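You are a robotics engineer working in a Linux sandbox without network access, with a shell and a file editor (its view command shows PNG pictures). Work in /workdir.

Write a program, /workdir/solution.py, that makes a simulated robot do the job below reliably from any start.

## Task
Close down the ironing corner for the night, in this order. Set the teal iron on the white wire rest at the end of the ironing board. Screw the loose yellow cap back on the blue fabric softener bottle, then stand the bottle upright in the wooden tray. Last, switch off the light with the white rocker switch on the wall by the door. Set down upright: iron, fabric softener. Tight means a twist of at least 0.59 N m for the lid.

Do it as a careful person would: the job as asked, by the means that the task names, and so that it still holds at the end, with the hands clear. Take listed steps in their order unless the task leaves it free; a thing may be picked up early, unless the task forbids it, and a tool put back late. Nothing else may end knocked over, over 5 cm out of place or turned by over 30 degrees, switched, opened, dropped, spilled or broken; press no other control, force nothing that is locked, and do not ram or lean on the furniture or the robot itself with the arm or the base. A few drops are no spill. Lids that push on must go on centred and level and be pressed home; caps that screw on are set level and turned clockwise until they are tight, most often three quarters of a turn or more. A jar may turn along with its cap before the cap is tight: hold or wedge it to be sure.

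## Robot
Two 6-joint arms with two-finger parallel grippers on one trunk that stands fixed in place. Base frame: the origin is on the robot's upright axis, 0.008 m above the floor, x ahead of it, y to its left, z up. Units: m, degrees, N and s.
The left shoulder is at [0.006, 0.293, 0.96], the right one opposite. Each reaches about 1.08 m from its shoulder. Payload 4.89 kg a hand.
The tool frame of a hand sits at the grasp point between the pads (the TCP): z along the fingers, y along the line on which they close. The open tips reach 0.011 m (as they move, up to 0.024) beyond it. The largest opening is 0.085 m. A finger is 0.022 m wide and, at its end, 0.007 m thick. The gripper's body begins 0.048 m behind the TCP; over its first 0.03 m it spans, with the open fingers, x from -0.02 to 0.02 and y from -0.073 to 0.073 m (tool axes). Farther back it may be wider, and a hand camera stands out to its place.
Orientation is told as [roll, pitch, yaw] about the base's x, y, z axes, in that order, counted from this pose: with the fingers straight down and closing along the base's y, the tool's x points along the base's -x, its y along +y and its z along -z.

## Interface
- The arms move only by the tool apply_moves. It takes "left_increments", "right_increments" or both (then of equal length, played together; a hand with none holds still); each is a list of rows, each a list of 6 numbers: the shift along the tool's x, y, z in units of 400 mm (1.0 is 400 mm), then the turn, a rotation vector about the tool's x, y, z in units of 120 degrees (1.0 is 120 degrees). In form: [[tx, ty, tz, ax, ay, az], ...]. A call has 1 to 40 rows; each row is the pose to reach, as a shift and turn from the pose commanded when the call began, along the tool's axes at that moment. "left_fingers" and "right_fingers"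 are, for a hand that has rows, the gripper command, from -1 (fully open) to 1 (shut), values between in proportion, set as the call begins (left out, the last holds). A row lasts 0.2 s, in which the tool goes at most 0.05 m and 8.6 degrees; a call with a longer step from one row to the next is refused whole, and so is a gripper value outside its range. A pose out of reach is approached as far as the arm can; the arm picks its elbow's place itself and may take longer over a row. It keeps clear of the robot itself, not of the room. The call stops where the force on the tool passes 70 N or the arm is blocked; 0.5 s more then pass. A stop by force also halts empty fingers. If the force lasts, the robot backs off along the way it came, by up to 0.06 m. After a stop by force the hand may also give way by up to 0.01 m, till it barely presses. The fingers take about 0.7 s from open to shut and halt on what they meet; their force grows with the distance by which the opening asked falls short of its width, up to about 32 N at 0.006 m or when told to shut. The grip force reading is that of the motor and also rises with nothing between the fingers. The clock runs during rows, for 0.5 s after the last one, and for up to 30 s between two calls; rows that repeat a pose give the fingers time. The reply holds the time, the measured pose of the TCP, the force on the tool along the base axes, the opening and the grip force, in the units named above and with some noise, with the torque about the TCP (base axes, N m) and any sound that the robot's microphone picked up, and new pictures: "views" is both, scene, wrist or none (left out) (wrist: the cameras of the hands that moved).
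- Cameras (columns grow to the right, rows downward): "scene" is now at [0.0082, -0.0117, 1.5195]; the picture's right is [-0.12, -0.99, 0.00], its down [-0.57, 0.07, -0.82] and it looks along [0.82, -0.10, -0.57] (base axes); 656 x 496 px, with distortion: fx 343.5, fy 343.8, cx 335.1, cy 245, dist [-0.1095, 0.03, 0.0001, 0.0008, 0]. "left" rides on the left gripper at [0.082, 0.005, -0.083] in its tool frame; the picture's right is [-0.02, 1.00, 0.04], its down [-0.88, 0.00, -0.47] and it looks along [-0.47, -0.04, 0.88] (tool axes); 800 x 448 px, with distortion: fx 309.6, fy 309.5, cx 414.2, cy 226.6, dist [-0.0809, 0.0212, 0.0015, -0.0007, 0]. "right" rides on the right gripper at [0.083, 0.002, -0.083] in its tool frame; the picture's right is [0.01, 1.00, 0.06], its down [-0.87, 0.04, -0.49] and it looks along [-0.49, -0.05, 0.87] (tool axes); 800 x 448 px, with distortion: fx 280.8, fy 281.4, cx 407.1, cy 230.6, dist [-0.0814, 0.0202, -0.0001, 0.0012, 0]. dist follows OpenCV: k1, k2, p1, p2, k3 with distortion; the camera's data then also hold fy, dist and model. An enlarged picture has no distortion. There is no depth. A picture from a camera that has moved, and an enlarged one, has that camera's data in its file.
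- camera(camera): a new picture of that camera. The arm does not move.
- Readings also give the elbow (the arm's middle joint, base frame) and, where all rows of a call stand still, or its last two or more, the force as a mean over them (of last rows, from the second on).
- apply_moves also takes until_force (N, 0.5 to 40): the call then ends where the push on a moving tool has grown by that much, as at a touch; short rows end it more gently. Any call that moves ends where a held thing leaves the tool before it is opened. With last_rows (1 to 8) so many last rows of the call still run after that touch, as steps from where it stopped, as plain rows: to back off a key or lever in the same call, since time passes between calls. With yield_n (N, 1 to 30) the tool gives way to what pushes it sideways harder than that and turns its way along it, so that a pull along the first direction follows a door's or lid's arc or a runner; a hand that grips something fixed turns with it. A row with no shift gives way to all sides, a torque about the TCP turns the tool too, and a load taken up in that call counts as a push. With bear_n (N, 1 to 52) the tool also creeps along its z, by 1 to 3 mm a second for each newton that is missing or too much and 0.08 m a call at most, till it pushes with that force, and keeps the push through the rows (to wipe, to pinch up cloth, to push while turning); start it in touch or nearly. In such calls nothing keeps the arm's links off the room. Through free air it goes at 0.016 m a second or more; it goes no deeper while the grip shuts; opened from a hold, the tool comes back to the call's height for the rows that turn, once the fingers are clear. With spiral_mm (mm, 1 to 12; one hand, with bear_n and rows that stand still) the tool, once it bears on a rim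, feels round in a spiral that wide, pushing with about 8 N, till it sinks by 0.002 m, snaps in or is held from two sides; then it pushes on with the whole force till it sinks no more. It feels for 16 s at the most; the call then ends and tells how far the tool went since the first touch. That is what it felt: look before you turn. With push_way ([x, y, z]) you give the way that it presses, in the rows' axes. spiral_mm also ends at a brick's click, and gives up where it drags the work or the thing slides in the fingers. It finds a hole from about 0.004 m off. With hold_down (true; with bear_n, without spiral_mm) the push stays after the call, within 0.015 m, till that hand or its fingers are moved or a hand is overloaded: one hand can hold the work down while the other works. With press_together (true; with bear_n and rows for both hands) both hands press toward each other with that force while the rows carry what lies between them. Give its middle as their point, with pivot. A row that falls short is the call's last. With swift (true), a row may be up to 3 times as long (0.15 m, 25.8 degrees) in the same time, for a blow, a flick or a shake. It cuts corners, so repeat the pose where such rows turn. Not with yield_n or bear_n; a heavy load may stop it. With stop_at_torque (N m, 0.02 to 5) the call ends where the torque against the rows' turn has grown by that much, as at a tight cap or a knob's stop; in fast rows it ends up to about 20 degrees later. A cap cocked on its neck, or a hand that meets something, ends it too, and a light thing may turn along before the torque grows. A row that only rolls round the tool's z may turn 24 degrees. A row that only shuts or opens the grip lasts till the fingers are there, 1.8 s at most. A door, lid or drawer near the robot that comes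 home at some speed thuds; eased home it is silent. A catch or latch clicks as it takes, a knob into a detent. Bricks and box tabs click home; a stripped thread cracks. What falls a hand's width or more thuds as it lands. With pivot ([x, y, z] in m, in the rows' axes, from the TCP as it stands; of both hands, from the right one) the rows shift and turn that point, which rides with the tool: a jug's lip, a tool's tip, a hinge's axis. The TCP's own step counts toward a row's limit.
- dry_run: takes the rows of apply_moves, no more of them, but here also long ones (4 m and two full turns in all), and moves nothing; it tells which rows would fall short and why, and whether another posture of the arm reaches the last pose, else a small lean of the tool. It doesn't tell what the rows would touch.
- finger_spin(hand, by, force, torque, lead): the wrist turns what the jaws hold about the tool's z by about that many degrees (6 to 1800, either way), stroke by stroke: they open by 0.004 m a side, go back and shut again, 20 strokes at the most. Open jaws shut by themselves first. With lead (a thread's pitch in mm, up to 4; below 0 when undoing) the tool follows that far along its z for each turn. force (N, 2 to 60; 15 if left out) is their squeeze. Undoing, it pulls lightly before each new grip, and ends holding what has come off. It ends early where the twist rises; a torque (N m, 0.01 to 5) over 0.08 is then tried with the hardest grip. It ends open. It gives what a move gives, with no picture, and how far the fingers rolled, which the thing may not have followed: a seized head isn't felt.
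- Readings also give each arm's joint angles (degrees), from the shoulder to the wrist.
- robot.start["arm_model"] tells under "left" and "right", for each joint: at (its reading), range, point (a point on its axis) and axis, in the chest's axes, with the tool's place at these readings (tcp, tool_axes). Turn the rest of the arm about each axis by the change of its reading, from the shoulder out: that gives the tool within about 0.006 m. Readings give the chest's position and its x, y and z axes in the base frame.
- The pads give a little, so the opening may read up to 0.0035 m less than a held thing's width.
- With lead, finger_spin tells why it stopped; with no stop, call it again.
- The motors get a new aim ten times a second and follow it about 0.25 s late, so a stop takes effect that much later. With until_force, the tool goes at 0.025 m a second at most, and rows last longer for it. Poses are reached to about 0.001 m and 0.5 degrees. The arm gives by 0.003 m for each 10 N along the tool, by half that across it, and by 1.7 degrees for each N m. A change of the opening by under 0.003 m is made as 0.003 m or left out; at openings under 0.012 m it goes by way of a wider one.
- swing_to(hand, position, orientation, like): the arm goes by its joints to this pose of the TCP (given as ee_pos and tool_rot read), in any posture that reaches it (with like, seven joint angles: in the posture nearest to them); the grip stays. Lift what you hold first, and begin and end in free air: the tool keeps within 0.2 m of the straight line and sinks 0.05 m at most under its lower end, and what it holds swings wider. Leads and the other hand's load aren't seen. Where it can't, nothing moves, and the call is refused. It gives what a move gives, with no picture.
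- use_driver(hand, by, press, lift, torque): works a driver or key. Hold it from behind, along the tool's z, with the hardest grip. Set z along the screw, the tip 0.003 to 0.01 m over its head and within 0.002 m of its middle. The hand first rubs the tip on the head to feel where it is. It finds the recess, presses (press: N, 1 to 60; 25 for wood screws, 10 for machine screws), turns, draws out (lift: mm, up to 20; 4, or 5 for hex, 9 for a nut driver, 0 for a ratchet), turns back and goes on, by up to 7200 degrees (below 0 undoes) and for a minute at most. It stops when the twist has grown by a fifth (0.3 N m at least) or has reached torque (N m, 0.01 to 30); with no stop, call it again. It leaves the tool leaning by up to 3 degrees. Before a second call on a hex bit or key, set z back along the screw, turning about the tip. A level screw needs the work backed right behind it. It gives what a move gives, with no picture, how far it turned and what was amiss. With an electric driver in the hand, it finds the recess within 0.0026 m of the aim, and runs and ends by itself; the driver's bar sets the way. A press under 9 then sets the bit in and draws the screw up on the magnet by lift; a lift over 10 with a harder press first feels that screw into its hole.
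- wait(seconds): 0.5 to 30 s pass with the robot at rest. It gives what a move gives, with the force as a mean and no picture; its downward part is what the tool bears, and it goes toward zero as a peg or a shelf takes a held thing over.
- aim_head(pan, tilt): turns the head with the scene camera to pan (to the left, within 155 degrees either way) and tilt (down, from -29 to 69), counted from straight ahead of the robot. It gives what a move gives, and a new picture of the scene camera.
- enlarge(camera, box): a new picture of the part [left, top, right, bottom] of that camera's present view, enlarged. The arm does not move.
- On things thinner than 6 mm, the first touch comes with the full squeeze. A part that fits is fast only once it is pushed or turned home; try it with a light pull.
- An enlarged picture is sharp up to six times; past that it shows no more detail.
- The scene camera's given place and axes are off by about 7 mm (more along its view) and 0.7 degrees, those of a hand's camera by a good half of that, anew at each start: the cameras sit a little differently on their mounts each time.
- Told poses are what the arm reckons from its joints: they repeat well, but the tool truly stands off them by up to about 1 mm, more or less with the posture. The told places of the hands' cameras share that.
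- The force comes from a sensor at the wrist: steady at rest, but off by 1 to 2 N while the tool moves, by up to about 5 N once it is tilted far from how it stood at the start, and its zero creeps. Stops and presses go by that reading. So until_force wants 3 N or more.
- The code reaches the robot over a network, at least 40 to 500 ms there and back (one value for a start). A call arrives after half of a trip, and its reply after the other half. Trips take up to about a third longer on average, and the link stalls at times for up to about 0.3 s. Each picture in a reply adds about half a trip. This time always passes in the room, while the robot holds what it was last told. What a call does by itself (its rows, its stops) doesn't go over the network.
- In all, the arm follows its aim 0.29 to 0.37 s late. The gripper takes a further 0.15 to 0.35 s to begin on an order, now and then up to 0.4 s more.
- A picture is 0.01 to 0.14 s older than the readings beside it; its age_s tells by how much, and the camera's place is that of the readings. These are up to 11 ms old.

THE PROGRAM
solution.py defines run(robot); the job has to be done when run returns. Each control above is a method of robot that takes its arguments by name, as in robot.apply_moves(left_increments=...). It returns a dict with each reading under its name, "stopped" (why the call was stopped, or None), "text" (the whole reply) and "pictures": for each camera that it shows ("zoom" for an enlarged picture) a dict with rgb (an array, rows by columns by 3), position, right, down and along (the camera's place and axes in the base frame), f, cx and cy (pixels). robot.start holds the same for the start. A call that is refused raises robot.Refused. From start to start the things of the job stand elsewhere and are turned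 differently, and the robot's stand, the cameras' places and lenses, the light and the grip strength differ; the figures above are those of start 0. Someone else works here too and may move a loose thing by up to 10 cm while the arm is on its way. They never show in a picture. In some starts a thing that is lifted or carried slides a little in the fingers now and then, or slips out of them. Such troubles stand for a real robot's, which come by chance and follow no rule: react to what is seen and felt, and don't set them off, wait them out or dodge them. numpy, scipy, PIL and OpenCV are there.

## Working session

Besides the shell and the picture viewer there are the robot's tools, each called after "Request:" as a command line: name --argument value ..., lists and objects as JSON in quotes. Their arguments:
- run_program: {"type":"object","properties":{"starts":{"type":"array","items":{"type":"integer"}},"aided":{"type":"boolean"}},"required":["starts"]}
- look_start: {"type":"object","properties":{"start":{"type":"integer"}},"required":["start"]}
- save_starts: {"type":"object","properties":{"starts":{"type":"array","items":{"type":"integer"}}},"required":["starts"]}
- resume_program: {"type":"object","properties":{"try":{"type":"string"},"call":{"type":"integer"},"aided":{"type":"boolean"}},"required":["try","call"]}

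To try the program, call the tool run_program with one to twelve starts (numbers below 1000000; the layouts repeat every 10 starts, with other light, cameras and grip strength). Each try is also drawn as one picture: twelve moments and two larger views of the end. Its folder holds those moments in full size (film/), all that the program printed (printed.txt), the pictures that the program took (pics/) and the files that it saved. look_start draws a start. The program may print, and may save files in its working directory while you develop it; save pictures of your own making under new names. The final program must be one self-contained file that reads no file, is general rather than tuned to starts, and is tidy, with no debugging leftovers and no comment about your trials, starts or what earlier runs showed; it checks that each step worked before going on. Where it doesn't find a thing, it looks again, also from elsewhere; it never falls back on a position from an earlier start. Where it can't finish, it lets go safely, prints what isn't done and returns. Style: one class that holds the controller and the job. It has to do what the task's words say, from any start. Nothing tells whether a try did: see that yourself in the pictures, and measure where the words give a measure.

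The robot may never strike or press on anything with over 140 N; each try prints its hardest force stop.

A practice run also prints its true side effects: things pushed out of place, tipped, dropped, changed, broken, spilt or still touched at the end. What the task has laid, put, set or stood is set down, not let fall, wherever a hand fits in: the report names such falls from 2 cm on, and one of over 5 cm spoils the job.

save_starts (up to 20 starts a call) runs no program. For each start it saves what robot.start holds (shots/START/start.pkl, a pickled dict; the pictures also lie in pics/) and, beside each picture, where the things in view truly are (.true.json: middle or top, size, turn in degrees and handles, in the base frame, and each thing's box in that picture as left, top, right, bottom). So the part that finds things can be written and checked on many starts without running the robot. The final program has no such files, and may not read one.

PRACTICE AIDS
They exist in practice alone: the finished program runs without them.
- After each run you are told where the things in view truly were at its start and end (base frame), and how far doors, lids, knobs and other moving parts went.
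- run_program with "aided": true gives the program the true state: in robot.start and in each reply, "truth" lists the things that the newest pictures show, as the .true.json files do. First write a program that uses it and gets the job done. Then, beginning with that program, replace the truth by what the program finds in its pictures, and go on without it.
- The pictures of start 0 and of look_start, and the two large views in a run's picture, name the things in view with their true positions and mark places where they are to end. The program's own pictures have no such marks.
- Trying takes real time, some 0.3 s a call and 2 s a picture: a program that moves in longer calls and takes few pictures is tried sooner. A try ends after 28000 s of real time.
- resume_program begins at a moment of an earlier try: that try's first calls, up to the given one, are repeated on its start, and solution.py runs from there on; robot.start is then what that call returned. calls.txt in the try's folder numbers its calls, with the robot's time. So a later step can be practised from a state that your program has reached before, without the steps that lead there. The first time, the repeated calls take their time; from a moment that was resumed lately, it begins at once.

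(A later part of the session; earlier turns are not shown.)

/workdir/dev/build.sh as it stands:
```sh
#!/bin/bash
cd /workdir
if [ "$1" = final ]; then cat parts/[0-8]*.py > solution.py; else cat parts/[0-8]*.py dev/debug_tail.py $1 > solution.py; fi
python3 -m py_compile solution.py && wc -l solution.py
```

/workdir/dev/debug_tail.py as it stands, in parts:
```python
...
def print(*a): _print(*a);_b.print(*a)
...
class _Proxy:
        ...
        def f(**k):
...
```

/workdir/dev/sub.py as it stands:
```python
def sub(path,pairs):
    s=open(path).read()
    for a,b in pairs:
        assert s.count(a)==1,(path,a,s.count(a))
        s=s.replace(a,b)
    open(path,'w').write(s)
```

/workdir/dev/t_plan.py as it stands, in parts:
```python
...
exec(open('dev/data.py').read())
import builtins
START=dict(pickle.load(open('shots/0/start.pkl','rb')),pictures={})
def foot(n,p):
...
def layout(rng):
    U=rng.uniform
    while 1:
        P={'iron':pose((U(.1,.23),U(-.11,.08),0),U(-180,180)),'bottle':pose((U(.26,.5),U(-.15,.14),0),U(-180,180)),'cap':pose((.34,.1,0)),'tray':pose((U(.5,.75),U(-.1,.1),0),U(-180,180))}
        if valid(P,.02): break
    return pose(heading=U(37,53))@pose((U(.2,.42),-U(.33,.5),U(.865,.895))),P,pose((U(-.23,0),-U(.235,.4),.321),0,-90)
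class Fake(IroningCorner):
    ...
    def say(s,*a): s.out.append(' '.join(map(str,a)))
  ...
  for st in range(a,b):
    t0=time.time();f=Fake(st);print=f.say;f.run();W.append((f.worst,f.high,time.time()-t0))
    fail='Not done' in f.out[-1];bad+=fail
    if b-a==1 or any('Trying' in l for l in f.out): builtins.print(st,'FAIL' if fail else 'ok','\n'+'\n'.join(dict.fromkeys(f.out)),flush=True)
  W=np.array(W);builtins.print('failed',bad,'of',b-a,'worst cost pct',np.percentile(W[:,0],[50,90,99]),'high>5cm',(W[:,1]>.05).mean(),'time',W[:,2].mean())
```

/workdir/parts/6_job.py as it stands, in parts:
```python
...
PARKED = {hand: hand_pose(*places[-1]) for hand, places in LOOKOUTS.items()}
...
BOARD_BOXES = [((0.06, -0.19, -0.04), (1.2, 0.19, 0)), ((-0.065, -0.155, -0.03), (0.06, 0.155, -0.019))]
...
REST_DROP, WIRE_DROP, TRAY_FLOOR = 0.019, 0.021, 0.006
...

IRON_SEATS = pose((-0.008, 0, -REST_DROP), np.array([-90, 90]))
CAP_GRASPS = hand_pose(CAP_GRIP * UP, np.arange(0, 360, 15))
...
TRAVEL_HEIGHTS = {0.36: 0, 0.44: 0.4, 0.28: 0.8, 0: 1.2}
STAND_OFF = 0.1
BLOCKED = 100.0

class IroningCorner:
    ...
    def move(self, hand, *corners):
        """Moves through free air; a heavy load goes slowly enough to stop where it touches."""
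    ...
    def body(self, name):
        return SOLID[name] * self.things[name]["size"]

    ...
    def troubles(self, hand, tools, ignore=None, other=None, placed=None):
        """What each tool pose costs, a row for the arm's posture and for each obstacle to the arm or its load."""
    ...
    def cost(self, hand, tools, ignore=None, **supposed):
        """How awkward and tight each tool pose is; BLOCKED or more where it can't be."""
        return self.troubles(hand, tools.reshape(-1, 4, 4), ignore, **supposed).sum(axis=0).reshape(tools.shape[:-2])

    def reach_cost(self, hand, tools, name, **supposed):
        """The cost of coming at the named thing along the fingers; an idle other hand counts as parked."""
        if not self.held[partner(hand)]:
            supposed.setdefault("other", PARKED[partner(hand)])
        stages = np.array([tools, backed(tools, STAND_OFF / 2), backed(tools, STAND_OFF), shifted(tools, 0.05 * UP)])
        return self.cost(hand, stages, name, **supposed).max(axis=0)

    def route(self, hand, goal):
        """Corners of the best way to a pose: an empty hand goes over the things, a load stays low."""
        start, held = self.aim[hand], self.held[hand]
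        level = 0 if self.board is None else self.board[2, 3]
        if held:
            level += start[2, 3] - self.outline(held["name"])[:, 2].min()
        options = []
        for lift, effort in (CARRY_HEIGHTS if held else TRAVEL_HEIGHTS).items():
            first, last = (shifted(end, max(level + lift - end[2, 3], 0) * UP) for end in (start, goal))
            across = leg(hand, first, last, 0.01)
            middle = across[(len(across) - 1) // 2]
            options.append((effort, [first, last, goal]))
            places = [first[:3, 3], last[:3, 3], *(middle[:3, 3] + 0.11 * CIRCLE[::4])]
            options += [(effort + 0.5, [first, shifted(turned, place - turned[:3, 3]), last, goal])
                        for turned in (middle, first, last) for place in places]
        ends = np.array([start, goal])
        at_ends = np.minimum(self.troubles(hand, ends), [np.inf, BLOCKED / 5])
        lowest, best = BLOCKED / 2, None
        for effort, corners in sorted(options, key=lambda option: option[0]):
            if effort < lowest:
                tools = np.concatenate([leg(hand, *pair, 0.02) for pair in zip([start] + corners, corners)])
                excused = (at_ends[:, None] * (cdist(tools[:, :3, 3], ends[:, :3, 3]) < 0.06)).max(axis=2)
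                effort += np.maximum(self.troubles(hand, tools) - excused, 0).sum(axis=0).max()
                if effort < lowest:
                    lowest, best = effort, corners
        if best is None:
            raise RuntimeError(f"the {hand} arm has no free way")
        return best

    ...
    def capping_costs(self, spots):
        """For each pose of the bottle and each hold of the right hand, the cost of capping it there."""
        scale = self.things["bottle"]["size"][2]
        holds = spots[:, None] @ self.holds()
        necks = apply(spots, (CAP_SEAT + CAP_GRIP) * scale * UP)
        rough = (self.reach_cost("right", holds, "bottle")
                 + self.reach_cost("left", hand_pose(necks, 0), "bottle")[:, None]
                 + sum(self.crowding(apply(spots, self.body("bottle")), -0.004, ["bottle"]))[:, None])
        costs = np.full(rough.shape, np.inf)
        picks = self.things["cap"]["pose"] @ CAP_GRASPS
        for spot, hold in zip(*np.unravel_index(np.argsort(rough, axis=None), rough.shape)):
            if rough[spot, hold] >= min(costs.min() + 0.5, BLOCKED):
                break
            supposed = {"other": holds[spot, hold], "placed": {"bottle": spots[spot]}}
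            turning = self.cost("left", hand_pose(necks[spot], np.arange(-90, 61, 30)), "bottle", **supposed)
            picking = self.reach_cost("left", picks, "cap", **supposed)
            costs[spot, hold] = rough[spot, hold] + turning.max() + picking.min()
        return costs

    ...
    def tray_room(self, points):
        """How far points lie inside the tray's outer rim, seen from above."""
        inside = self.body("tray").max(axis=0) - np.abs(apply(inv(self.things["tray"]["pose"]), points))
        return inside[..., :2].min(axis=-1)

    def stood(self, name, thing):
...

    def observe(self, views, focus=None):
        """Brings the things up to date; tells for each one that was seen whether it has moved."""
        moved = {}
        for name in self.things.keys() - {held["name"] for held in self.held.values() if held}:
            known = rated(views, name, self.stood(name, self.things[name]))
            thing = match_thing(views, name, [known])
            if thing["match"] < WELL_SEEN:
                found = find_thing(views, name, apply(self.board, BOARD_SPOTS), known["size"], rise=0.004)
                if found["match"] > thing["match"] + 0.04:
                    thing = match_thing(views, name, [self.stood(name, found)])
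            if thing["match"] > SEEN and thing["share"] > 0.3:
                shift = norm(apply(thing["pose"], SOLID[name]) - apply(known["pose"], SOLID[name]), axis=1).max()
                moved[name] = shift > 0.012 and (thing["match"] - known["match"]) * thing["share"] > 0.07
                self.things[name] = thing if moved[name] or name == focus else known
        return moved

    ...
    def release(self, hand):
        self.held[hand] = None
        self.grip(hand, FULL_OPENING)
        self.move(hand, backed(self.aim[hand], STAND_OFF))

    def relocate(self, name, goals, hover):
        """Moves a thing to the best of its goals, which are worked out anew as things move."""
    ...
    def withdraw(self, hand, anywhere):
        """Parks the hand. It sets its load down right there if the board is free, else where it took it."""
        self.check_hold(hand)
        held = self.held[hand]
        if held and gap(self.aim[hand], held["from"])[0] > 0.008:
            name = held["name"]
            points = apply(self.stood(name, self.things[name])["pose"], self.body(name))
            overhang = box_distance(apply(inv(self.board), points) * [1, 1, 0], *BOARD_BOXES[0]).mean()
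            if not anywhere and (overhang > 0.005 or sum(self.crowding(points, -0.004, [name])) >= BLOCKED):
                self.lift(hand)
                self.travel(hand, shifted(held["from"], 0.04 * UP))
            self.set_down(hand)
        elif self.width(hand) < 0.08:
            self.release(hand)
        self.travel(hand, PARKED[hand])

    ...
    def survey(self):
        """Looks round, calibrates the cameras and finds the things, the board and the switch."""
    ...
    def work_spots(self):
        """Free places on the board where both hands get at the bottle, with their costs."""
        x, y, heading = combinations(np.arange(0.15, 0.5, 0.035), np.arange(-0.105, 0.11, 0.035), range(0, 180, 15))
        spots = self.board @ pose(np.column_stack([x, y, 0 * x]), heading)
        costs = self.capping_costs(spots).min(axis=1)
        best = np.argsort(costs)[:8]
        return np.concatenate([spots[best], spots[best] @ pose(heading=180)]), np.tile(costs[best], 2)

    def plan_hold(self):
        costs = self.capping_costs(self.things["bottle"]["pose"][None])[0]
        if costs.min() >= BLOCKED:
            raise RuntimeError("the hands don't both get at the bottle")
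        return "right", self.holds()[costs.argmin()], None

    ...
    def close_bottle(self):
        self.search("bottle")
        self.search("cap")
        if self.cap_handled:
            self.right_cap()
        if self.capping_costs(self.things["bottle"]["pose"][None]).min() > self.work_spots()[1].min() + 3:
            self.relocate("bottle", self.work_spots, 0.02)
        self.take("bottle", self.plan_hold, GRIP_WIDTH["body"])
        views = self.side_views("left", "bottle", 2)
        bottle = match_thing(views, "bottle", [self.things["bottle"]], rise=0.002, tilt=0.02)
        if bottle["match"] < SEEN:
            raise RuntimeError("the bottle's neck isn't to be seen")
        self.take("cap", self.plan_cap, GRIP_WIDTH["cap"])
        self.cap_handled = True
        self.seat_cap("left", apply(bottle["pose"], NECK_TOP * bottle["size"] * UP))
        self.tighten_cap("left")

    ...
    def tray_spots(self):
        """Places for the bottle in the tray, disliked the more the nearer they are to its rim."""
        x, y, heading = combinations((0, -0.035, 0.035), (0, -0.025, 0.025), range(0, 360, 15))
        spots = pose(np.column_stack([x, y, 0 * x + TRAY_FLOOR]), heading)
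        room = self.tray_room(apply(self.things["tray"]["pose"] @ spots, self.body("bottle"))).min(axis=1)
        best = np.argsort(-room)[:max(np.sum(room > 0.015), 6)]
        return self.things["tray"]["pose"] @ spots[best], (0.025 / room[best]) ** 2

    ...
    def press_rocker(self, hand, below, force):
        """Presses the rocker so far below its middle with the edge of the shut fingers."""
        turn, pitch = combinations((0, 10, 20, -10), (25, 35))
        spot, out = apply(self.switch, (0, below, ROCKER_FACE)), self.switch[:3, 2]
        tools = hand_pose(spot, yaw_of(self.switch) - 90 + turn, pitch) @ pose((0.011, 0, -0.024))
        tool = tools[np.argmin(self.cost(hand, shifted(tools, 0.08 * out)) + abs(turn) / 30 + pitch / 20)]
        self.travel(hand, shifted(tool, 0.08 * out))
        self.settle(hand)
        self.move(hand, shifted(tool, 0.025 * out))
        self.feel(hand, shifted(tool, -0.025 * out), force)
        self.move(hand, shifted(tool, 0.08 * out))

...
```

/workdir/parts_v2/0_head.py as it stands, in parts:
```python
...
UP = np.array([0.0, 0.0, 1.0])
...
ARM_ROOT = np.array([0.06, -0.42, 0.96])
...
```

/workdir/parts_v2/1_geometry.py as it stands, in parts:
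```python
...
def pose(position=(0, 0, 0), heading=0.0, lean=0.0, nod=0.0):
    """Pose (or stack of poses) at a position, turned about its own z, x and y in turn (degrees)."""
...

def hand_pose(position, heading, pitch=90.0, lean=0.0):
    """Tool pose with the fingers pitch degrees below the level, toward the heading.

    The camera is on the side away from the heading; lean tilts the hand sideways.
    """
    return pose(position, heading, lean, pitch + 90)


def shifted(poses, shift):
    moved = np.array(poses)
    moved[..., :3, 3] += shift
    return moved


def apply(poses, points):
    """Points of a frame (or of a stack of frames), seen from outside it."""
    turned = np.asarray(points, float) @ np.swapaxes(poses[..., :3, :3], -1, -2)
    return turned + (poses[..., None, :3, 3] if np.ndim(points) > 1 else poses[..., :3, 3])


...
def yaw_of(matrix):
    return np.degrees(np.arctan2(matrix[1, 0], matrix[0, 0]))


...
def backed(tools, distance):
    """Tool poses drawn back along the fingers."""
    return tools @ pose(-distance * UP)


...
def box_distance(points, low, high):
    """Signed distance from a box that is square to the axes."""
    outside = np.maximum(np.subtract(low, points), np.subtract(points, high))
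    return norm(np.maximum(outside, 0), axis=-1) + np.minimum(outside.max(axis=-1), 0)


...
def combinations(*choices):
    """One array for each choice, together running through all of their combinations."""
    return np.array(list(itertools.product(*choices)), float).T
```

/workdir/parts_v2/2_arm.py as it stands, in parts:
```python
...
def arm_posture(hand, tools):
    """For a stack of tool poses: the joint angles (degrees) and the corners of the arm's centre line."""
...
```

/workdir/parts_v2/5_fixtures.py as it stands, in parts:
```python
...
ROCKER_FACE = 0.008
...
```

```bash
cd /workdir; python3 - <<'E'
exec(open('dev/sub.py').read())
sub('parts/6_job.py',[
('''        if best is None:
''','''        if best is None:
            self.snags[hand].append(goal)
'''),
('''                 + self.reach_cost("left", hand_pose(necks, 0), "bottle")[:, None]
''','''                 + self.cost("left", hand_pose(necks + RETREAT * UP), "bottle", other=PARKED["right"])[:, None]
'''),
('''        self.move(hand, backed(self.aim[hand], STAND_OFF))
''','''        self.move(hand, backed(self.aim[hand], RETREAT))
'''),
('STAND_OFF = 0.1\n','STAND_OFF, RETREAT = 0.1, 0.065\n'),
('''        best = np.argsort(-room)[:max(np.sum(room > 0.015), 6)]
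''','''        best = room > min(0.015, room.max() - 0.005)
'''),
('(0, -0.025, 0.025), range(0, 360, 15))','(0, -0.025, 0.025), range(0, 360, 30))'),
('''        x, y, heading = combinations(np.arange(0.15, 0.5, 0.035), np.arange(-0.105, 0.11, 0.035), range(0, 180, 15))
        spots = self.board @ pose(np.column_stack([x, y, 0 * x]), heading)
''','''        spots = self.board @ pose_grid(np.arange(0.13, 0.5, 0.033), np.linspace(-0.13, 0.13, 9), range(0, 180, 15))
'''),
('''        x, y, heading = combinations((0, -0.035, 0.035), (0, -0.025, 0.025), range(0, 360, 30))
        spots = pose(np.column_stack([x, y, 0 * x + TRAY_FLOOR]), heading)
        room = self.tray_room(apply(self.things["tray"]["pose"] @ spots, self.body("bottle"))).min(axis=1)
''','''        spots = self.things["tray"]["pose"] @ pose_grid((0, -0.035, 0.035), (0, -0.025, 0.025), range(0, 360, 30))
        room = self.tray_room(apply(spots, self.body("bottle"))).min(axis=1)
'''),
('''        return self.things["tray"]["pose"] @ spots[best], (0.025''','''        return shifted(spots[best], TRAY_FLOOR * UP), (0.025'''),
('''    def plan_hold(self):
''','''    def spare_spots(self):
        """Places at which the cap is out of the way and still within the left hand's reach."""
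        spots = self.board @ pose_grid(np.arange(0.13, 0.6, 0.04), np.linspace(-0.14, 0.14, 8), [0])
        costs = self.reach_cost("left", spots[:, None] @ CAP_GRASPS, "cap").min(axis=1)
        return spots, costs + 60 * np.maximum(0.25 - norm(spots[:, :3, 3] - apply(self.board, WORK_MIDDLE), axis=1), 0)

    def plan_hold(self):
'''),
('''        if self.capping_costs(self.things["bottle"]["pose"][None]).min() > self.work_spots()[1].min() + 3:
''','''        if self.work_spots()[1].min() >= BLOCKED:
            self.relocate("cap", self.spare_spots, 0.02)
        if self.capping_costs(self.things["bottle"]["pose"][None]).min() > self.work_spots()[1].min() + 3:
'''),
('''IRON_SEATS = pose''','''WORK_MIDDLE = (0.28, 0.12, 0)
IRON_SEATS = pose'''),
])
sub('parts/1_geometry.py',[
('def hand_pose(position, heading, pitch','def hand_pose(position, heading=0.0, pitch'),
('''    return np.array(list(itertools.product(*choices)), float).T
''','''    return np.array(list(itertools.product(*choices)), float).T


def pose_grid(xs, ys, headings):
    x, y, heading = combinations(xs, ys, headings)
    return pose(np.column_stack([x, y, 0 * x]), heading)
''')])
sub('dev/t_plan.py',[("U(.2,.42)","(U(.2,.42) if rng.random()<WIDE else rng.triangular(.17,.27,.43))"),("import builtins","import builtins\nWIDE=float(os.environ.get('WIDE',0))")])
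E
python3 -m cProfile -s cumtime dev/t_plan.py 3 4 | head -60
```

```text
3 ok 
  robot [-0.32  0.39] 49 iron [ 0.19 -0.05] -179 bottle [ 0.49 -0.06] -67 cap [0.34 0.1 ] 0 tray [0.72 0.02] -10 sw [-0.08 -0.39]
  take iron left [  1.   0. 180.] from [ 0.19 -0.05] (array([-0.01,  0.  , -0.02]), 90)
  take bottle left [-37.   0. 160.] from [ 0.49 -0.06] (array([0.13, 0.13, 0.  ]), -90)
  take bottle right [ 90.   0. 110.] from [0.13 0.13] None
  moved cap [0.36 0.05]
  take cap left [-45.   0. 180.] from [0.36 0.05] None
      route left True 4 [5.3  1.92] 5.3 up 0 1.1s
  take bottle left [-135.    0.  140.] from [0.13 0.13] (array([0.72, 0.02, 0.01]), -10)
The ironing corner is closed down.
failed 0 of 1 worst cost pct [5.3 5.3 5.3] high>5cm 0.0 time 23.836063861846924
         8835038 function calls (8817276 primitive calls) in 24.377 seconds

   Ordered by: cumulative time

   ncalls  tottime  percall  cumtime  percall filename:lineno(function)
    529/1    0.025    0.000   24.378   24.378 {built-in method builtins.exec}
        1    0.000    0.000   24.378   24.378 t_plan.py:1(<module>)
        1    0.000    0.000   23.835   23.835 <string>:1198(run)
       35    0.000    0.000   23.833    0.681 <string>:972(attempt)
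     4186    0.991    0.000   21.422    0.005 <string>:675(troubles)
        1    0.000    0.000   20.438   20.438 <string>:1095(close_bottle)
     3646    0.029    0.000   19.145    0.005 <string>:691(cost)
        5    0.051    0.010   17.461    3.492 <string>:772(capping_costs)
        3    0.000    0.000   17.436    5.812 <string>:1034(work_spots)
     1819    0.019    0.000   16.016    0.009 <string>:695(reach_cost)
     4435    0.279    0.000   13.618    0.003 <string>:667(crowding)
        5    0.000    0.000    9.449    1.890 t_plan.py:42(take)
        5    0.000    0.000    9.447    1.889 <string>:902(take)
        3    0.000    0.000    9.305    3.102 <string>:942(relocate)
    43625    2.210    0.000    8.688    0.000 <string>:92(box_distance)
   359559    8.670    0.000    8.670    0.000 {method 'reduce' of 'numpy.ufunc' objects}
        3    0.000    0.000    8.519    2.840 <string>:944(<lambda>)
    88554    0.042    0.000    4.610    0.000 {method 'max' of 'numpy.ndarray' objects}
    13347    0.671    0.000    4.589    0.000 <string>:98(body_distance)
    88554    0.024    0.000    4.567    0.000 _methods.py:41(_amax)
     8372    0.150    0.000    3.785    0.000 <string>:655(balls)
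       47    0.000    0.000    3.660    0.078 <string>:732(travel)
       19    0.002    0.000    3.602    0.190 t_plan.py:45(route)
       19    0.027    0.001    3.508    0.185 <string>:702(route)
    10721    0.768    0.000    3.361    0.000 <string>:126(arm_posture)
        3    0.001    0.000    2.632    0.877 <string>:761(plan_move)
    81457    0.719    0.000    2.549    0.000 _linalg.py:2623(norm)
        6    0.001    0.000    2.529    0.421 <string>:754(goal_costs)
        1    0.000    0.000    2.511    2.511 <string>:1154(stow_bottle)
    73218    0.035    0.000    2.171    0.000 {method 'min' of 'numpy.ndarray' objects}
    73218    0.019    0.000    2.136    0.000 _methods.py:45(_amin)
    52352    1.523    0.000    1.634    0.000 <string>:54(apply)
     4707    0.025    0.000    1.433    0.000 distance.py:2793(cdist)
    32163    0.449    0.000    1.428    0.000 numeric.py:1556(cross)
     4707    1.397    0.000    1.397    0.000 {built-in method scipy.spatial._distance_pybind.cdist_euclidean}
       72    0.004    0.000    1.353    0.019 __init__.py:1(<module>)
     2259    0.175    0.000    1.193    0.001 <string>:172(leg)
        1    0.000    0.000    1.159    1.159 <string>:1114(seat_cap)
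        6    0.000    0.000    0.876    0.146 <string>:889(approach)
    96489    0.240    0.000    0.873    0.000 numeric.py:1482(moveaxis)
     7782    0.397    0.000    0.816    0.000 <string>:24(pose)
        5    0.000    0.000    0.747    0.149 <string>:978(clear_hands)
       30    0.000    0.000    0.747    0.025 <string>:956(withdraw)
    43681    0.267    0.000    0.581    0.000 _linalg.py:557(inv)
```

```bash
cd /workdir; python3 - <<'E'
exec(open('dev/sub.py').read())
sub('parts/6_job.py',[
('''        inside = self.body("tray").max(axis=0) - np.abs(apply(inv(self.things["tray"]["pose"]), points))
        return inside[..., :2].min(axis=-1)
''','''        corner = self.body("tray").max(axis=0)
        return inset(points, self.things["tray"]["pose"], -corner, corner)
'''),
('''            overhang = box_distance(apply(inv(self.board), points) * [1, 1, 0], *BOARD_BOXES[0]).mean()
''','''            overhang = np.maximum(-inset(points, self.board, *BOARD_BOXES[0]), 0).mean()
'''),
('''np.linspace(-0.13, 0.13, 9), range(0, 180, 15))
''','''np.linspace(-0.12, 0.12, 9), range(0, 180, 15))
        spots = spots[inset(apply(spots, self.body("bottle")), self.board, *BOARD_BOXES[0]).min(axis=1) > 0.025]
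'''),
('np.arange(0.13, 0.5, 0.033)','np.arange(0.145, 0.5, 0.035)'),
('''        if self.work_spots()[1].min() >= BLOCKED:
            self.relocate("cap", self.spare_spots, 0.02)
        if self.capping_costs(self.things["bottle"]["pose"][None]).min() > self.work_spots()[1].min() + 3:
''','''        elsewhere = self.work_spots()[1].min()
        if elsewhere > CRAMPED:
            self.relocate("cap", self.spare_spots, 0.02)
        if self.capping_costs(self.things["bottle"]["pose"][None]).min() > min(elsewhere + 3, CRAMPED):
'''),
('BLOCKED = 100.0','CRAMPED, BLOCKED = 30.0, 100.0'),
])
sub('parts/1_geometry.py',[('''    return norm(np.maximum(outside, 0), axis=-1) + np.minimum(outside.max(axis=-1), 0)
''','''    outside = np.ascontiguousarray(np.moveaxis(outside, -1, 0))
    return norm(np.maximum(outside, 0), axis=0) + np.minimum(outside.max(axis=0), 0)


def inset(points, frame, low, high):
    """How far points lie inside a box of a level frame, seen from above."""
    return -box_distance(apply(inv(frame), points)[..., :2], low[:2], high[:2])
''')])
sub('dev/t_plan.py',[("    def observe(s","    def work_spots(s): r=super().work_spots();s.say('  work',r[1].min().round(1));s.work=r[1].min();return r\n    def observe(s"),
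("W.append((f.worst,f.high,time.time()-t0))","W.append((f.worst,f.high,time.time()-t0,getattr(f,'work',0),sum('take cap' in l for l in f.out)>1))"),
("'time',W[:,2].mean())","'time',W[:,2].mean(),'work',np.percentile(W[:,3],[50,75,90,99]),'cap moved',W[:,4].mean())")])
E
(python3 dev/t_plan.py 0 150 > /tmp/p1.txt 2>&1 & WIDE=1 python3 dev/t_plan.py 150 300 > /tmp/p2.txt 2>&1; wait); cat /tmp/p1.txt /tmp/p2.txt | grep -v '^      route' | cut -c1-200 | head -150
```

```text
Still running in the background as job /tmp/bash_jobs.1000/f9a44eb2c2f5 (pid 6321).
```

```bash
sleep 400; cat /tmp/p1.txt /tmp/p2.txt | grep -v '^      route' | cut -c1-200 | head -150
```

```text
3 ok 
  robot [-0.32  0.39] 49 iron [ 0.19 -0.05] -179 bottle [ 0.49 -0.06] -67 cap [0.34 0.1 ] 0 tray [0.72 0.02] -10 sw [-0.08 -0.39]
  take iron left [  1.   0. 180.] from [ 0.19 -0.05] (array([-0.01,  0.  , -0.02]), 90)
  work 5.9
  take bottle left [-22.   0. 160.] from [ 0.49 -0.06] (array([ 0.39, -0.03,  0.  ]), -150)
  take bottle right [ 30.   0. 110.] from [ 0.39 -0.03] None
  moved cap [0.36 0.05]
Trying to screw the cap on the bottle: the left hand doesn't get at the cap.
  work 6.4
  take bottle left [-60.   0. 160.] from [ 0.39 -0.03] (array([ 0.18, -0.09,  0.  ]), -165)
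  take bottle right [ 15.   0. 110.] from [ 0.18 -0.09] None
  take cap left [-45.   0. 180.] from [0.36 0.05] None
  take bottle left [-45.   0. 140.] from [ 0.18 -0.09] (array([0.72, 0.02, 0.01]), -160)
The ironing corner is closed down.
8 ok 
  robot [-0.25  0.36] 45 iron [0.14 0.08] -65 bottle [0.45 0.1 ] -39 cap [0.34 0.1 ] 0 tray [ 0.61 -0.03] -141 sw [-0.04 -0.3 ]
  take iron left [-65.   0. 180.] from [0.14 0.08] (array([-0.01,  0.  , -0.02]), -90)
  work 10.6
  take bottle left [-99.   0. 160.] from [0.45 0.1 ] (array([0.18, 0.12, 0.  ]), 0)
  take bottle right [ -0.   0. 110.] from [0.18 0.12] None
  moved cap [0.3  0.03]
Trying to screw the cap on the bottle: the left hand doesn't get at the cap.
  work 14.8
  take bottle right [ -0.   0. 160.] from [0.18 0.12] (array([0.15, 0.12, 0.  ]), 0)
  take bottle right [ -0.   0. 110.] from [0.15 0.12] None
  take cap left [-60.   0. 180.] from [0.3  0.03] None
  take bottle left [-75.   0. 160.] from [0.15 0.12] (array([ 0.61, -0.03,  0.01]), 39)
The ironing corner is closed down.
23 ok 
  robot [-0.33  0.41] 40 iron [0.13 0.01] 95 bottle [0.46 0.12] 48 cap [0.34 0.1 ] 0 tray [ 0.71 -0.  ] -96 sw [-0.2 -0.4]
  take iron right [-85.   0. 180.] from [0.13 0.01] (array([-0.01,  0.  , -0.02]), 90)
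  work 7.4
  take bottle left [-87.   0. 160.] from [0.46 0.12] (array([0.15, 0.09, 0.  ]), 75)
  take bottle right [ 75.  -0. 110.] from [0.15 0.09] None
  moved cap [0.25 0.08]
Trying to screw the cap on the bottle: the left hand doesn't get at the cap.
  work 9.7
  take bottle right [ 30.   0. 160.] from [0.15 0.09] (array([ 0.18, -0.03,  0.  ]), 30)
  take bottle right [ 30.   0. 110.] from [ 0.18 -0.03] None
  take cap left [-165.    0.  180.] from [0.25 0.08] None
  take bottle left [-90.   0. 105.] from [ 0.18 -0.03] (array([ 0.71, -0.  ,  0.01]), 84)
The ironing corner is closed down.
33 ok 
  robot [-0.24  0.46] 40 iron [0.18 0.02] 75 bottle [ 0.28 -0.13] -72 cap [0.34 0.1 ] 0 tray [0.53 0.05] -10 sw [-0.03 -0.35]
  take iron right [-105.    0.  180.] from [0.18 0.02] (array([-0.01,  0.  , -0.02]), 90)
  work 12.3
  take bottle right [ 18.   0. 160.] from [ 0.28 -0.13] (array([0.18, 0.09, 0.  ]), -120)
  take bottle right [ 60.   0. 120.] from [0.18 0.09] None
  moved cap [0.27 0.09]
Trying to screw the cap on the bottle: the left hand doesn't get at the cap.
  work 15.2
  take bottle right [ -0.  -0. 160.] from [0.18 0.09] (array([0.15, 0.  , 0.  ]), -135)
  take bottle right [ 45.   0. 120.] from [0.15 0.  ] None
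  take cap left [-90.   0. 180.] from [0.27 0.09] None
  take bottle left [-135.    0.  160.] from [0.15 0.  ] (array([0.53, 0.05, 0.01]), -40)
The ironing corner is closed down.
69 ok 
  robot [-0.32  0.49] 48 iron [ 0.18 -0.01] 131 bottle [ 0.44 -0.01] 114 cap [0.34 0.1 ] 0 tray [ 0.64 -0.01] -177 sw [-0.23 -0.39]
  take iron right [-49.   0. 180.] from [ 0.18 -0.01] (array([-0.01,  0.  , -0.02]), 90)
  work 6.9
  take bottle left [-51.   0. 160.] from [ 0.44 -0.01] (array([0.15, 0.09, 0.  ]), 75)
  take bottle right [ 75.  -0. 110.] from [0.15 0.09] None
  take cap left [-60.   0. 180.] from [0.34 0.1 ] None
  take bottle left [-120.    0.  140.] from [0.15 0.09] (array([ 0.6 , -0.01,  0.01]), 153)
  moved tray [ 0.71 -0.05]
Trying to stand the bottle in the tray: the left arm has no free way.
  take bottle left [-60.  -0. 105.] from [0.15 0.09] (array([ 0.67, -0.05,  0.01]), 63)
The ironing corner is closed down.
93 ok 
  robot [-0.2  0.5] 39 iron [0.2 0. ] -117 bottle [ 0.4 -0.1] 100 cap [0.34 0.1 ] 0 tray [0.68 0.06] 137 sw [-0.01 -0.25]
  take iron right [-117.    0.  180.] from [0.2 0. ] (array([-0.01,  0.  , -0.02]), -90)
  work 6.9
  take bottle right [-50.   0. 140.] from [ 0.4 -0.1] (array([0.18, 0.12, 0.  ]), 165)
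  take bottle right [-15.   0. 110.] from [0.18 0.12] None
  moved cap [0.29 0.08]
Trying to screw the cap on the bottle: the left hand doesn't get at the cap.
  work 9.1
  take bottle right [ -0.   0. 160.] from [0.18 0.12] (array([0.14, 0.09, 0.  ]), 150)
  take bottle right [-30.   0. 110.] from [0.14 0.09] None
  take cap left [-135.    0.  180.] from [0.29 0.08] None
  take bottle left [-45.  -0. 140.] from [0.14 0.09] (array([0.68, 0.06, 0.01]), 137)
The ironing corner is closed down.
99 ok 
  robot [-0.37  0.43] 47 iron [ 0.18 -0.04] 100 bottle [ 0.49 -0.05] -95 cap [0.34 0.1 ] 0 tray [0.67 0.01] 97 sw [-0.08 -0.36]
  take iron left [-80.   0. 180.] from [ 0.18 -0.04] (array([-0.01, -0.  , -0.02]), 90)
  work 8.2
  take bottle left [-20.   0. 140.] from [ 0.49 -0.05] (array([ 0.18, -0.03,  0.  ]), -150)
  take bottle right [ 30.   0. 110.] from [ 0.18 -0.03] None
  take cap left [-45.   0. 180.] from [0.34 0.1 ] None
  take bottle left [-75.   0. 140.] from [ 0.18 -0.03] (array([0.67, 0.05, 0.01]), -113)
  moved tray [ 0.71 -0.04]
Trying to stand the bottle in the tray: the left arm has no free way.
  take bottle left [-75.  -0. 123.] from [ 0.18 -0.03] (array([ 0.7 , -0.01,  0.01]), -113)
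The ironing corner is closed down.
103 ok 
  robot [-0.38  0.46] 52 iron [0.18 0.02] -84 bottle [ 0.44 -0.08] 61 cap [0.34 0.1 ] 0 tray [0.56 0.06] -54 sw [-0.19 -0.38]
  take iron left [-84.   0. 180.] from [0.18 0.02] (array([-0.01, -0.  , -0.02]), -90)
  work 9.3
  take bottle left [-74.   0. 140.] from [ 0.44 -0.08] (array([0.15, 0.09, 0.  ]), 75)
  take bottle right [ 75.   0. 110.] from [0.14 0.09] None
  moved cap [0.27 0.06]
Trying to screw the cap on the bottle: the left hand doesn't get at the cap.
  work 15.8
  take bottle left [-30.   0. 160.] from [0.14 0.09] (array([ 0.18, -0.03,  0.  ]), 45)
  take bottle right [ 45.   0. 120.] from [ 0.18 -0.03] None
  take cap left [-180.    0.  180.] from [0.27 0.06] None
  take bottle left [-120.    0.  160.] from [ 0.18 -0.03] (array([0.56, 0.06, 0.01]), 126)
The ironing corner is closed down.
108 ok 
  robot [-0.21  0.43] 48 iron [ 0.18 -0.01] 20 bottle [ 0.36 -0.11] 180 cap [0.34 0.1 ] 0 tray [ 0.55 -0.03] -100 sw [-0.02 -0.3 ]
  take iron right [-160.    0.  180.] from [ 0.18 -0.01] (array([-0.01,  0.  , -0.02]), 90)
  work 13.6
  take bottle left [-75.   0. 160.] from [ 0.36 -0.11] (array([ 0.39, -0.03,  0.  ]), -165)
  take bottle right [ 15.   0. 120.] from [ 0.39 -0.03] None
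  moved cap [0.38 0.03]
Trying to screw the cap on the bottle: the left hand doesn't get at the cap.
  take bottle left [-90.   0. 160.] from [ 0.39 -0.03] (array([0.21, 0.  , 0.  ]), -150)
  take bottle right [ 30.   0. 120.] from [0.21 0.  ] None
  take cap left [-60.   0. 180.] from [0.38 0.03] None
  take bottle left [-105.    0.  160.] from [0.21 0.  ] (array([ 0.55, -0.03,  0.01]), -100)
The ironing corner is closed down.
124 ok 
  robot [-0.29  0.39] 40 iron [ 0.23 -0.08] 72 bottle [0.46 0.04] 135 cap [0.34 0.1 ] 0 tray [ 0.69 -0.06] 53 sw [-0.23 -0.27]
  take iron right [-108.    0.  180.] from [ 0.23 -0.08] (array([-0.01,  0.  , -0.02]), 90)
  work 17.6
  take bottle left [-75.   0. 160.] from [0.46 0.04] (array([0.15, 0.06, 0.  ]), 135)
  take bottle right [-45.   0. 120.] from [0.15 0.06] None
  take cap left [-45.   0. 180.] from [0.34 0.1 ] None
  take bottle left [-105.    0.  123.] from [0.15 0.06] (array([ 0.72, -0.04,  0.01]), -157)
  moved tray [ 0.78 -0.06]
Trying to stand the bottle in the tray: the left arm has no free way.
  take bottle left [-60.   0. 105.] from [0.15 0.06] (array([ 0.8 , -0.03,  0.01]), 143)
The ironing corner is closed down.
133 ok 
  robot [-0.32  0.37] 47 iron [ 0.23 -0.01] -50 bottle [0.4  0.02] -94 cap [0.34 0.1 ] 0 tray [0.71 0.07] 27 sw [-0.18 -0.32]
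  take iron left [-50.   0. 180.] from [ 0.23 -0.01] (array([-0.01,  0.  , -0.02]), -90)
  work 13.1
  take bottle left [ 26.   0. 160.] from [0.4  0.02] (array([ 0.39, -0.03,  0.  ]), -165)
  take bottle right [ 15.   0. 120.] from [ 0.39 -0.03] None
  moved cap [0.38 0.06]
Trying to screw the cap on the bottle: the left hand doesn't get at the cap.
  work 13.2
  take bottle left [-45.  -0. 160.] from [ 0.39 -0.03] (array([0.15, 0.12, 0.  ]), 180)
  take bottle right [ -0.   0. 120.] from [0.15 0.12] None
  take cap left [-45.   0. 180.] from [0.38 0.06] None
  take bottle left [-30.   0. 140.] from [0.15 0.12] (array([0.71, 0.07, 0.01]), -153)
The ironing corner is closed down.
140 FAIL 
  robot [-0.42  0.48] 38 iron [ 0.21 -0.1 ] 155 bottle [ 0.4  -0.05] 25 cap [0.34 0.1 ] 0 tray [0.68 0.06] -116 sw [-0.   -0.33]
  take iron right [-25.   0. 165.] from [ 0.21 -0.1 ] (array([-0.01,  0.  , -0.02]), 90)
```

```bash
cd /workdir; cat /tmp/p1.txt /tmp/p2.txt | grep -v '^      route' | awk '/^[0-9]+ FAIL/{p=1} /^[0-9]+ ok/{p=0} p||/^failed/' | cut -c1-200; dev/build.sh
```

```text
140 FAIL 
  robot [-0.42  0.48] 38 iron [ 0.21 -0.1 ] 155 bottle [ 0.4  -0.05] 25 cap [0.34 0.1 ] 0 tray [0.68 0.06] -116 sw [-0.   -0.33]
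  take iron right [-25.   0. 165.] from [ 0.21 -0.1 ] (array([-0.01,  0.  , -0.02]), 90)
  work 10.8
  take bottle left [-35.   0. 123.] from [ 0.4  -0.05] (array([0.15, 0.12, 0.  ]), -30)
  take bottle right [-30.   0. 110.] from [0.15 0.12] None
  take cap left [-45.   0. 180.] from [0.34 0.1 ] None
  take bottle left [-150.    0.  105.] from [0.14 0.12] (array([0.68, 0.1 , 0.01]), 64)
Trying to stand the bottle in the tray: the left arm has no free way.
Not done: stand the bottle in the tray; switch off the light.
148 FAIL 
  robot [-0.42  0.5 ] 47 iron [ 0.18 -0.01] 86 bottle [ 0.42 -0.04] 160 cap [0.34 0.1 ] 0 tray [ 0.71 -0.06] 41 sw [-0.14 -0.37]
  take iron left [-94.   0. 180.] from [ 0.18 -0.01] (array([-0.01, -0.  , -0.02]), 90)
  work 11.9
  take bottle left [-35.   0. 140.] from [ 0.42 -0.04] (array([0.18, 0.06, 0.  ]), 60)
  take bottle right [ 60.   0. 120.] from [0.18 0.06] None
  moved cap [0.38 0.12]
  take cap left [-45.   0. 180.] from [0.38 0.12] None
Trying to stand the bottle in the tray: no hand can bring the bottle to its place.
Not done: stand the bottle in the tray; switch off the light.
failed 2 of 150 worst cost pct [ 5.3   6.66 57.54] high>5cm 0.02 time 8.499423767725627 work [ 8.78 13.06 15.78 20.92] cap moved 0.0
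154 FAIL 
  robot [-0.31  0.41] 38 iron [ 0.17 -0.  ] -88 bottle [ 0.46 -0.13] 28 cap [0.34 0.1 ] 0 tray [ 0.71 -0.02] -104 sw [-0.05 -0.37]
  take iron right [-88.   0. 180.] from [ 0.17 -0.  ] (array([-0.01,  0.  , -0.02]), -90)
  work 7.4
  take bottle left [-62.   0. 140.] from [ 0.46 -0.13] (array([0.15, 0.12, 0.  ]), -15)
  take bottle right [-15.   0. 110.] from [0.15 0.12] None
  take cap left [-45.   0. 180.] from [0.34 0.1 ] None
  take bottle left [-90.   0. 123.] from [0.15 0.12] (array([0.72, 0.01, 0.01]), 46)
  moved tray [ 0.76 -0.07]
Trying to stand the bottle in the tray: the left arm has no free way.
  take bottle left [-150.    0.  105.] from [0.15 0.12] (array([ 0.75, -0.03,  0.01]), 76)
  take bottle left [-150.    0.  105.] from [0.14 0.12] (array([ 0.75, -0.03,  0.01]), 76)
Not done: stand the bottle in the tray; switch off the light.
164 FAIL 
  robot [-0.2   0.35] 43 iron [0.11 0.04] 85 bottle [0.4  0.01] -26 cap [0.34 0.1 ] 0 tray [ 0.68 -0.02] -67 sw [-0.19 -0.25]
  take iron left [ -95.    0. -180.] from [0.11 0.04] (array([-0.01, -0.  , -0.02]), 90)
  work 6.1
  take bottle left [-71.   0. 160.] from [0.4  0.01] (array([ 0.49, -0.03,  0.  ]), 0)
  take bottle right [  0.   0. 110.] from [ 0.49 -0.03] None
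  take cap left [-120.    0.  180.] from [0.34 0.1 ] None
  take bottle left [ 15.   0. 160.] from [ 0.49 -0.03] (array([ 0.68, -0.02,  0.01]), -67)
  moved tray [ 0.61 -0.03]
Trying to switch off the light: the right arm has no free way.
Not done: switch off the light.
179 FAIL 
  robot [-0.39  0.4 ] 39 iron [ 0.17 -0.01] -73 bottle [ 0.33 -0.15] -83 cap [0.34 0.1 ] 0 tray [ 0.66 -0.06] 163 sw [-0.   -0.25]
  take iron left [-73.   0. 180.] from [ 0.17 -0.01] (array([-0.01,  0.  , -0.02]), -90)
  work 11.0
  take bottle left [-83.   0. 140.] from [ 0.33 -0.15] (array([0.15, 0.09, 0.  ]), -15)
  take bottle right [-15.  -0. 110.] from [0.15 0.09] None
  take cap left [-45.   0. 180.] from [0.34 0.1 ] None
  take bottle left [-45.   0. 105.] from [0.15 0.09] (array([ 0.62, -0.05,  0.01]), -17)
  moved tray [ 0.72 -0.08]
Trying to stand the bottle in the tray: the left arm has no free way.
Trying to stand the bottle in the tray: no hand can bring the bottle to its place.
Not done: stand the bottle in the tray; switch off the light.
184 FAIL 
  robot [-0.35  0.47] 38 iron [ 0.21 -0.07] 75 bottle [ 0.42 -0.07] 140 cap [0.34 0.1 ] 0 tray [ 0.73 -0.05] -136 sw [-0.23 -0.35]
  take iron right [-105.    0. -180.] from [ 0.21 -0.07] (array([-0.01, -0.  , -0.02]), 90)
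  work 11.3
  take bottle right [-10.   0. 123.] from [ 0.42 -0.07] (array([0.14, 0.12, 0.  ]), 150)
  take bottle right [-30.   0. 110.] from [0.14 0.12] None
  take cap left [-45.   0. 180.] from [0.34 0.1 ] None
Trying to stand the bottle in the tray: no hand can bring the bottle to its place.
Not done: stand the bottle in the tray; switch off the light.
198 FAIL 
  robot [-0.38  0.33] 45 iron [0.22 0.04] 143 bottle [ 0.3  -0.13] 147 cap [0.34 0.1 ] 0 tray [ 0.58 -0.04] 15 sw [-0.09 -0.26]
  take iron left [-37.   0. 180.] from [0.22 0.04] (array([-0.01,  0.  , -0.02]), 90)
  work 17.7
  take bottle left [-78.   0. 160.] from [ 0.3  -0.13] (array([ 0.36, -0.03,  0.  ]), 180)
  take bottle right [ -0.   0. 120.] from [ 0.36 -0.03] None
  moved cap [0.31 0.04]
Trying to screw the cap on the bottle: the left hand doesn't get at the cap.
  work 124.5
Trying to screw the cap on the bottle: no hand can bring the cap to its place.
Not done: screw the cap on the bottle; stand the bottle in the tray; switch off the light.
252 FAIL 
  robot [-0.42  0.49] 45 iron [ 0.17 -0.01] 110 bottle [ 0.4  -0.02] 21 cap [0.34 0.1 ] 0 tray [ 0.69 -0.06] -158 sw [-0.06 -0.35]
  take iron left [ -70.    0. -180.] from [ 0.17 -0.01] (array([-0.01, -0.  , -0.02]), 90)
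  work 12.3
  moved bottle [ 0.45 -0.09]
  take bottle left [-84.   0. 105.] from [ 0.45 -0.09] (array([0.18, 0.09, 0.  ]), 60)
  take bottle right [ 60.   0. 120.] from [0.18 0.09] None
  take cap left [-45.   0. 180.] from [0.34 0.1 ] None
Trying to stand the bottle in the tray: no hand can bring the bottle to its place.
Not done: stand the bottle in the tray; switch off the light.
264 FAIL 
  robot [-0.41  0.4 ] 38 iron [0.17 0.  ] -58 bottle [ 0.38 -0.09] 155 cap [0.34 0.1 ] 0 tray [ 0.73 -0.02] 124 sw [-0.13 -0.28]
  take iron left [-58.   0. 180.] from [0.17 0.  ] (array([-0.01,  0.  , -0.02]), -90)
  work 9.4
  take bottle left [-70.   0. 140.] from [ 0.38 -0.09] (array([0.15, 0.12, 0.  ]), 165)
  take bottle right [-15.   0. 110.] from [0.15 0.12] None
  take cap left [-45.   0. 180.] from [0.34 0.1 ] None
Trying to stand the bottle in the tray: no hand can bring the bottle to its place.
Not done: stand the bottle in the tray; switch off the light.
266 FAIL 
  robot [-0.23  0.42] 39 iron [ 0.17 -0.07] -72 bottle [ 0.48 -0.15] -98 cap [0.34 0.1 ] 0 tray [0.52 0.08] 116 sw [-0.21 -0.25]
  moved iron [ 0.1  -0.02]
  take iron right [-72.   0. 180.] from [ 0.1  -0.02] (array([-0.01,  0.  , -0.02]), -90)
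  work 8.7
  take bottle left [-53.   0. 140.] from [ 0.48 -0.15] (array([0.18, 0.09, 0.  ]), 165)
  take bottle right [-15.   0. 110.] from [0.18 0.09] None
  take cap left [-120.    0.  180.] from [0.34 0.1 ] None
  take bottle left [ -0.  -0. 160.] from [0.18 0.09] (array([0.52, 0.08, 0.01]), 116)
Trying to switch off the light: the right arm has no free way.
Not done: switch off the light.
failed 8 of 150 worst cost pct [ 5.32  7.12 57.38] high>5cm 0.02666666666666667 time 8.746786999702454 work [ 9.83 13.32 17.22 75.37] cap moved 0.006666666666666667
1288 solution.py
```

```bash
cd /workdir; python3 - <<'E'
exec(open('dev/sub.py').read())
s=open('parts/6_job.py').read()
a=s.index('    def spare_spots(self):');b=s.index('    def plan_hold(self):')
open('parts/6_job.py','w').write(s[:a]+s[b:])
sub('parts/6_job.py',[
('''        elsewhere = self.work_spots()[1].min()
        if elsewhere > CRAMPED:
            self.relocate("cap", self.spare_spots, 0.02)
        if self.capping_costs(self.things["bottle"]["pose"][None]).min() > min(elsewhere + 3, CRAMPED):
''','''        if self.capping_costs(self.things["bottle"]["pose"][None]).min() > self.work_spots()[1].min() + 3:
'''),('CRAMPED, BLOCKED = 30.0, 100.0','BLOCKED = 100.0'),('WORK_MIDDLE = (0.28, 0.12, 0)\n','')])
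E
cat > /tmp/a.py <<'E'
import sys;sys.argv=['x'];__name__='m'
import os;os.environ['WIDE']='1'
exec(open('dev/t_plan.py').read())
for seed in (164,266):
    f=Fake(seed);f.survey();f.things['iron']['pose']=f.board@IRON_SEATS[0];f.w['right']=0
    print('root in switch frame',apply(inv(f.switch),ARM_ROOT),'parked',f.troubles('right',PARKED['right'][None])[:,0].round())
    turn, pitch = combinations((-20,-10,0, 10, 20, 35,50), (25, 35,50))
    spot, out = apply(f.switch, (0, .009, ROCKER_FACE)), f.switch[:3, 2]
    tools = hand_pose(spot, yaw_of(f.switch) - 90 + turn, pitch) @ pose((0.011, 0, -0.024))
    print(np.c_[turn,pitch,arm_posture('right',shifted(tools,.08*out))[0],f.troubles('right',shifted(tools,.08*out)).T,f.troubles('right',tools).T[:,[0,-4,-3,-2]]].round().astype(int))
E
python3 /tmp/a.py
```

```text
root in switch frame [-0.26  0.23  0.24] parked [0. 0. 0. 0. 0. 0. 0. 0. 0. 0. 0. 0. 0.]
[[-20  25  33 -22 118  75 153 112 104   0   0   0   0   0   0   0   0   0   0   0   0 105   6   0   0]
 [-20  35  29 -25 116  83 145 100 103   0   0   0   0   0   0   0   0   0   0   0   0 103   6   0   0]
 [-20  50  20 -28 112  87 130  86   1   0   0   0   0   0   0   0   0   0   0   0   0   0   6   0   0]
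 [-10  25  34 -29 126  96 155  91 105   0   0   0   0   0   0   0   0   0   0   0   0 104   6   0   0]
 [-10  35  29 -31 123  97 145  83 103   0   0   0   0   0   0   0   0   0   0   0   0   2   6   0   0]
 [-10  50  19 -33 117  95 129  72   1   0   0   0   0   0   0   0   0   0   0   0   0   1   5   0   0]
 [  0  25  33 -35 134 120 153  67 104   0   0   0   0   0   0   0   0   0   0   0   0 102   6   0   0]
 [  0  35  28 -37 129 113 142  64 102   0   0   0   0   0   0   0   0   0   0   0   0   1   5   0   0]
 [  0  50  17 -38 121 103 125  57   2   0   0   0   0   0   0   0   0   0   0   0   0   1   5   0   0]
 [ 10  25  29 -40 140 141 146  44 103   0   0   0   0   0   0   0   1   0   0   0   0   2   6   0   0]
 [ 10  35  23 -43 134 126 135  45 102   0   0   0   0   0   0   0   3   0   0   0   0 102   6   0   0]
 [ 10  50  12 -43 125 110 119  41 103   0   0   0   0   0   0   0   2   0   0   0   0 102   5   0   0]
 [ 20  25  21 -48 144 152 132  25 103   0   0   0   0   0   0   0 114   0   0   0   0 104   6   0   0]
 [ 20  35  14 -50 137 134 123  27 104   0   0   0   0   0   0   0 122   0   0   0   0 104   6   0   0]
 [ 20  50   4 -49 127 114 109  24 104   0   0   0   0   0   0   0   7   0   0   0   0 103   6   0   0]
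 [ 35  25 -26 -76 147 135  77  -6 112   0   0   0   0   0   0   0 151   0   0   0   0 113   8   2   0]
 [ 35  35 -35 -75 139 116  71 -14 112   0   0   0   0   7   0   0 111   0   0   0   0 109   7   2   0]
 [ 35  50 -20 -59 129 109  85  -7 106   0   0   0   0   0   0   0 116   0   0   0   0 105   7   2   0]
 [ 50  25 -46 -78 144 120  47 -26 113   0   0   0   0 191   0   0   0   0   0   0   0 111 109 109   6]
 [ 50  35 -55 -76 134  95  46 -43 112   0   0   0   0 318   0   0   0   0   0   0   0 110   9   8   5]
 [ 50  50 -66 -70 121  68  53 -63 110   0   0   0   0 801   0   0   0   0   0   0   0 105 109   5   0]]
root in switch frame [-0.23  0.24  0.3 ] parked [0. 0. 0. 0. 0. 0. 0. 0. 0. 0. 0. 0. 0.]
[[ -20   25   18  -28  125  100  155   86  105    0    0    0    0    0    0    0    0    0    0    0    0  104    6    0    0]
 [ -20   35   13  -30  121  100  145   80  103    0    0    0    0    0    0    0    0    0    0    0    0    2    6    0    0]
 [ -20   50    4  -31  115   96  128   71    1    0    0    0    0    0    0    0    0    0    0    0    0    0    6    0    0]
 [ -10   25   17  -33  133  125  152   62  104    0    0    0    0    0    0    0    0    0    0    0    0  102    6    0    0]
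 [ -10   35   12  -35  127  115  141   61  102    0    0    0    0    0    0    0    0    0    0    0    0    1    6    0    0]
 [ -10   50    2  -36  119  104  125   56    1    0    0    0    0    0    0    0    0    0    0    0    0    1    5    0    0]
 [   0   25   13  -38  139  144  144   40  103    0    0    0    0    0    0    0    0    0    0    0    0    1    6    0    0]
 [   0   35    7  -41  132  128  134   43  102    0    0    0    0    0    0    0    0    0    0    0    0    2    5    0    0]
 [   0   50   -3  -41  123  111  118   40  102    0    0    0    0    0    0    0    0    0    0    0    0    1    5    0    0]
 [  10   25    4  -46  143  154  130   23  103    0    0    0    0    0    0    0    2    0    0    0    0  102    6    0    0]
 [  10   35   -2  -48  136  136  121   25  104    0    0    0    0    0    0    0    2    0    0    0    0  103    6    0    0]
 [  10   50  -11  -47  126  115  108   23  103    0    0    0    0    0    0    0    0    0    0    0    0  102    5    0    0]
 [  20   25  -16  -59  146  151  103    6  106    0    0    0    0    0    0    0  122    0    0    0    0  105    6    0    0]
 [  20   35  -20  -58  138  134   99    6  106    0    0    0    0    0    0    0  113    0    0    0    0  104    6    0    0]
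 [  20   50  -24  -53  127  114   95    5  105    0    0    0    0    0    0    0    1    0    0    0    0  103    6    0    0]
 [  35   25  -58  -77  144  125   53  -21  112    0    0    0    0  402    0    0    0    0    0    0    0  113    8    2    0]
 [  35   35  -66  -75  135  102   51  -34  112    0    0    0    0  842    0    0    0    0    0    0    0  107    7    2    0]
 [  35   50  -53  -62  126   98   67  -30  107    0    0    0    0  360    0    0    0    0    0    0    0  104    7    2    0]
 [  50   25 -101  -72  124   32   27 -112  110    0    0    0    0  160    0    0    0    0    0    0    0  108  109  109    0]
 [  50   35  -98  -70  121   40   36 -103  110    0    0    0    0  198    0    0    0    0    0    0    0  107    9    8    0]
 [  50   50  -84  -65  118   59   50  -81  108    0    0    0    0  627    0    0    0    0    0    0    0  104  109    5    0]]
```

```bash
cd /workdir; python3 - <<'E'
exec(open('dev/sub.py').read())
sub('parts/6_job.py',[
('combinations((0, 10, 20, -10), (25, 35))','combinations((-20, -10, 0, 10, 20), (25, 35, 50))'),
('''        tool = tools[np.argmin(self.cost(hand, shifted(tools, 0.08 * out)) + abs(turn) / 30 + pitch / 20)]
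''','''        costs = self.cost(hand, tools) + self.cost(hand, shifted(tools, 0.08 * out))
        tool = tools[np.argmin(costs + abs(turn) / 20 + pitch / 8)]
''')])
E
WIDE=1 python3 dev/t_plan.py 164 165 | tail -2; dev/build.sh
```

```text
The ironing corner is closed down.
failed 0 of 1 worst cost pct [4.95 4.95 4.95] high>5cm 0.0 time 8.513060092926025 work [6.12 6.12 6.12 6.12] cap moved 0.0
1279 solution.py
```

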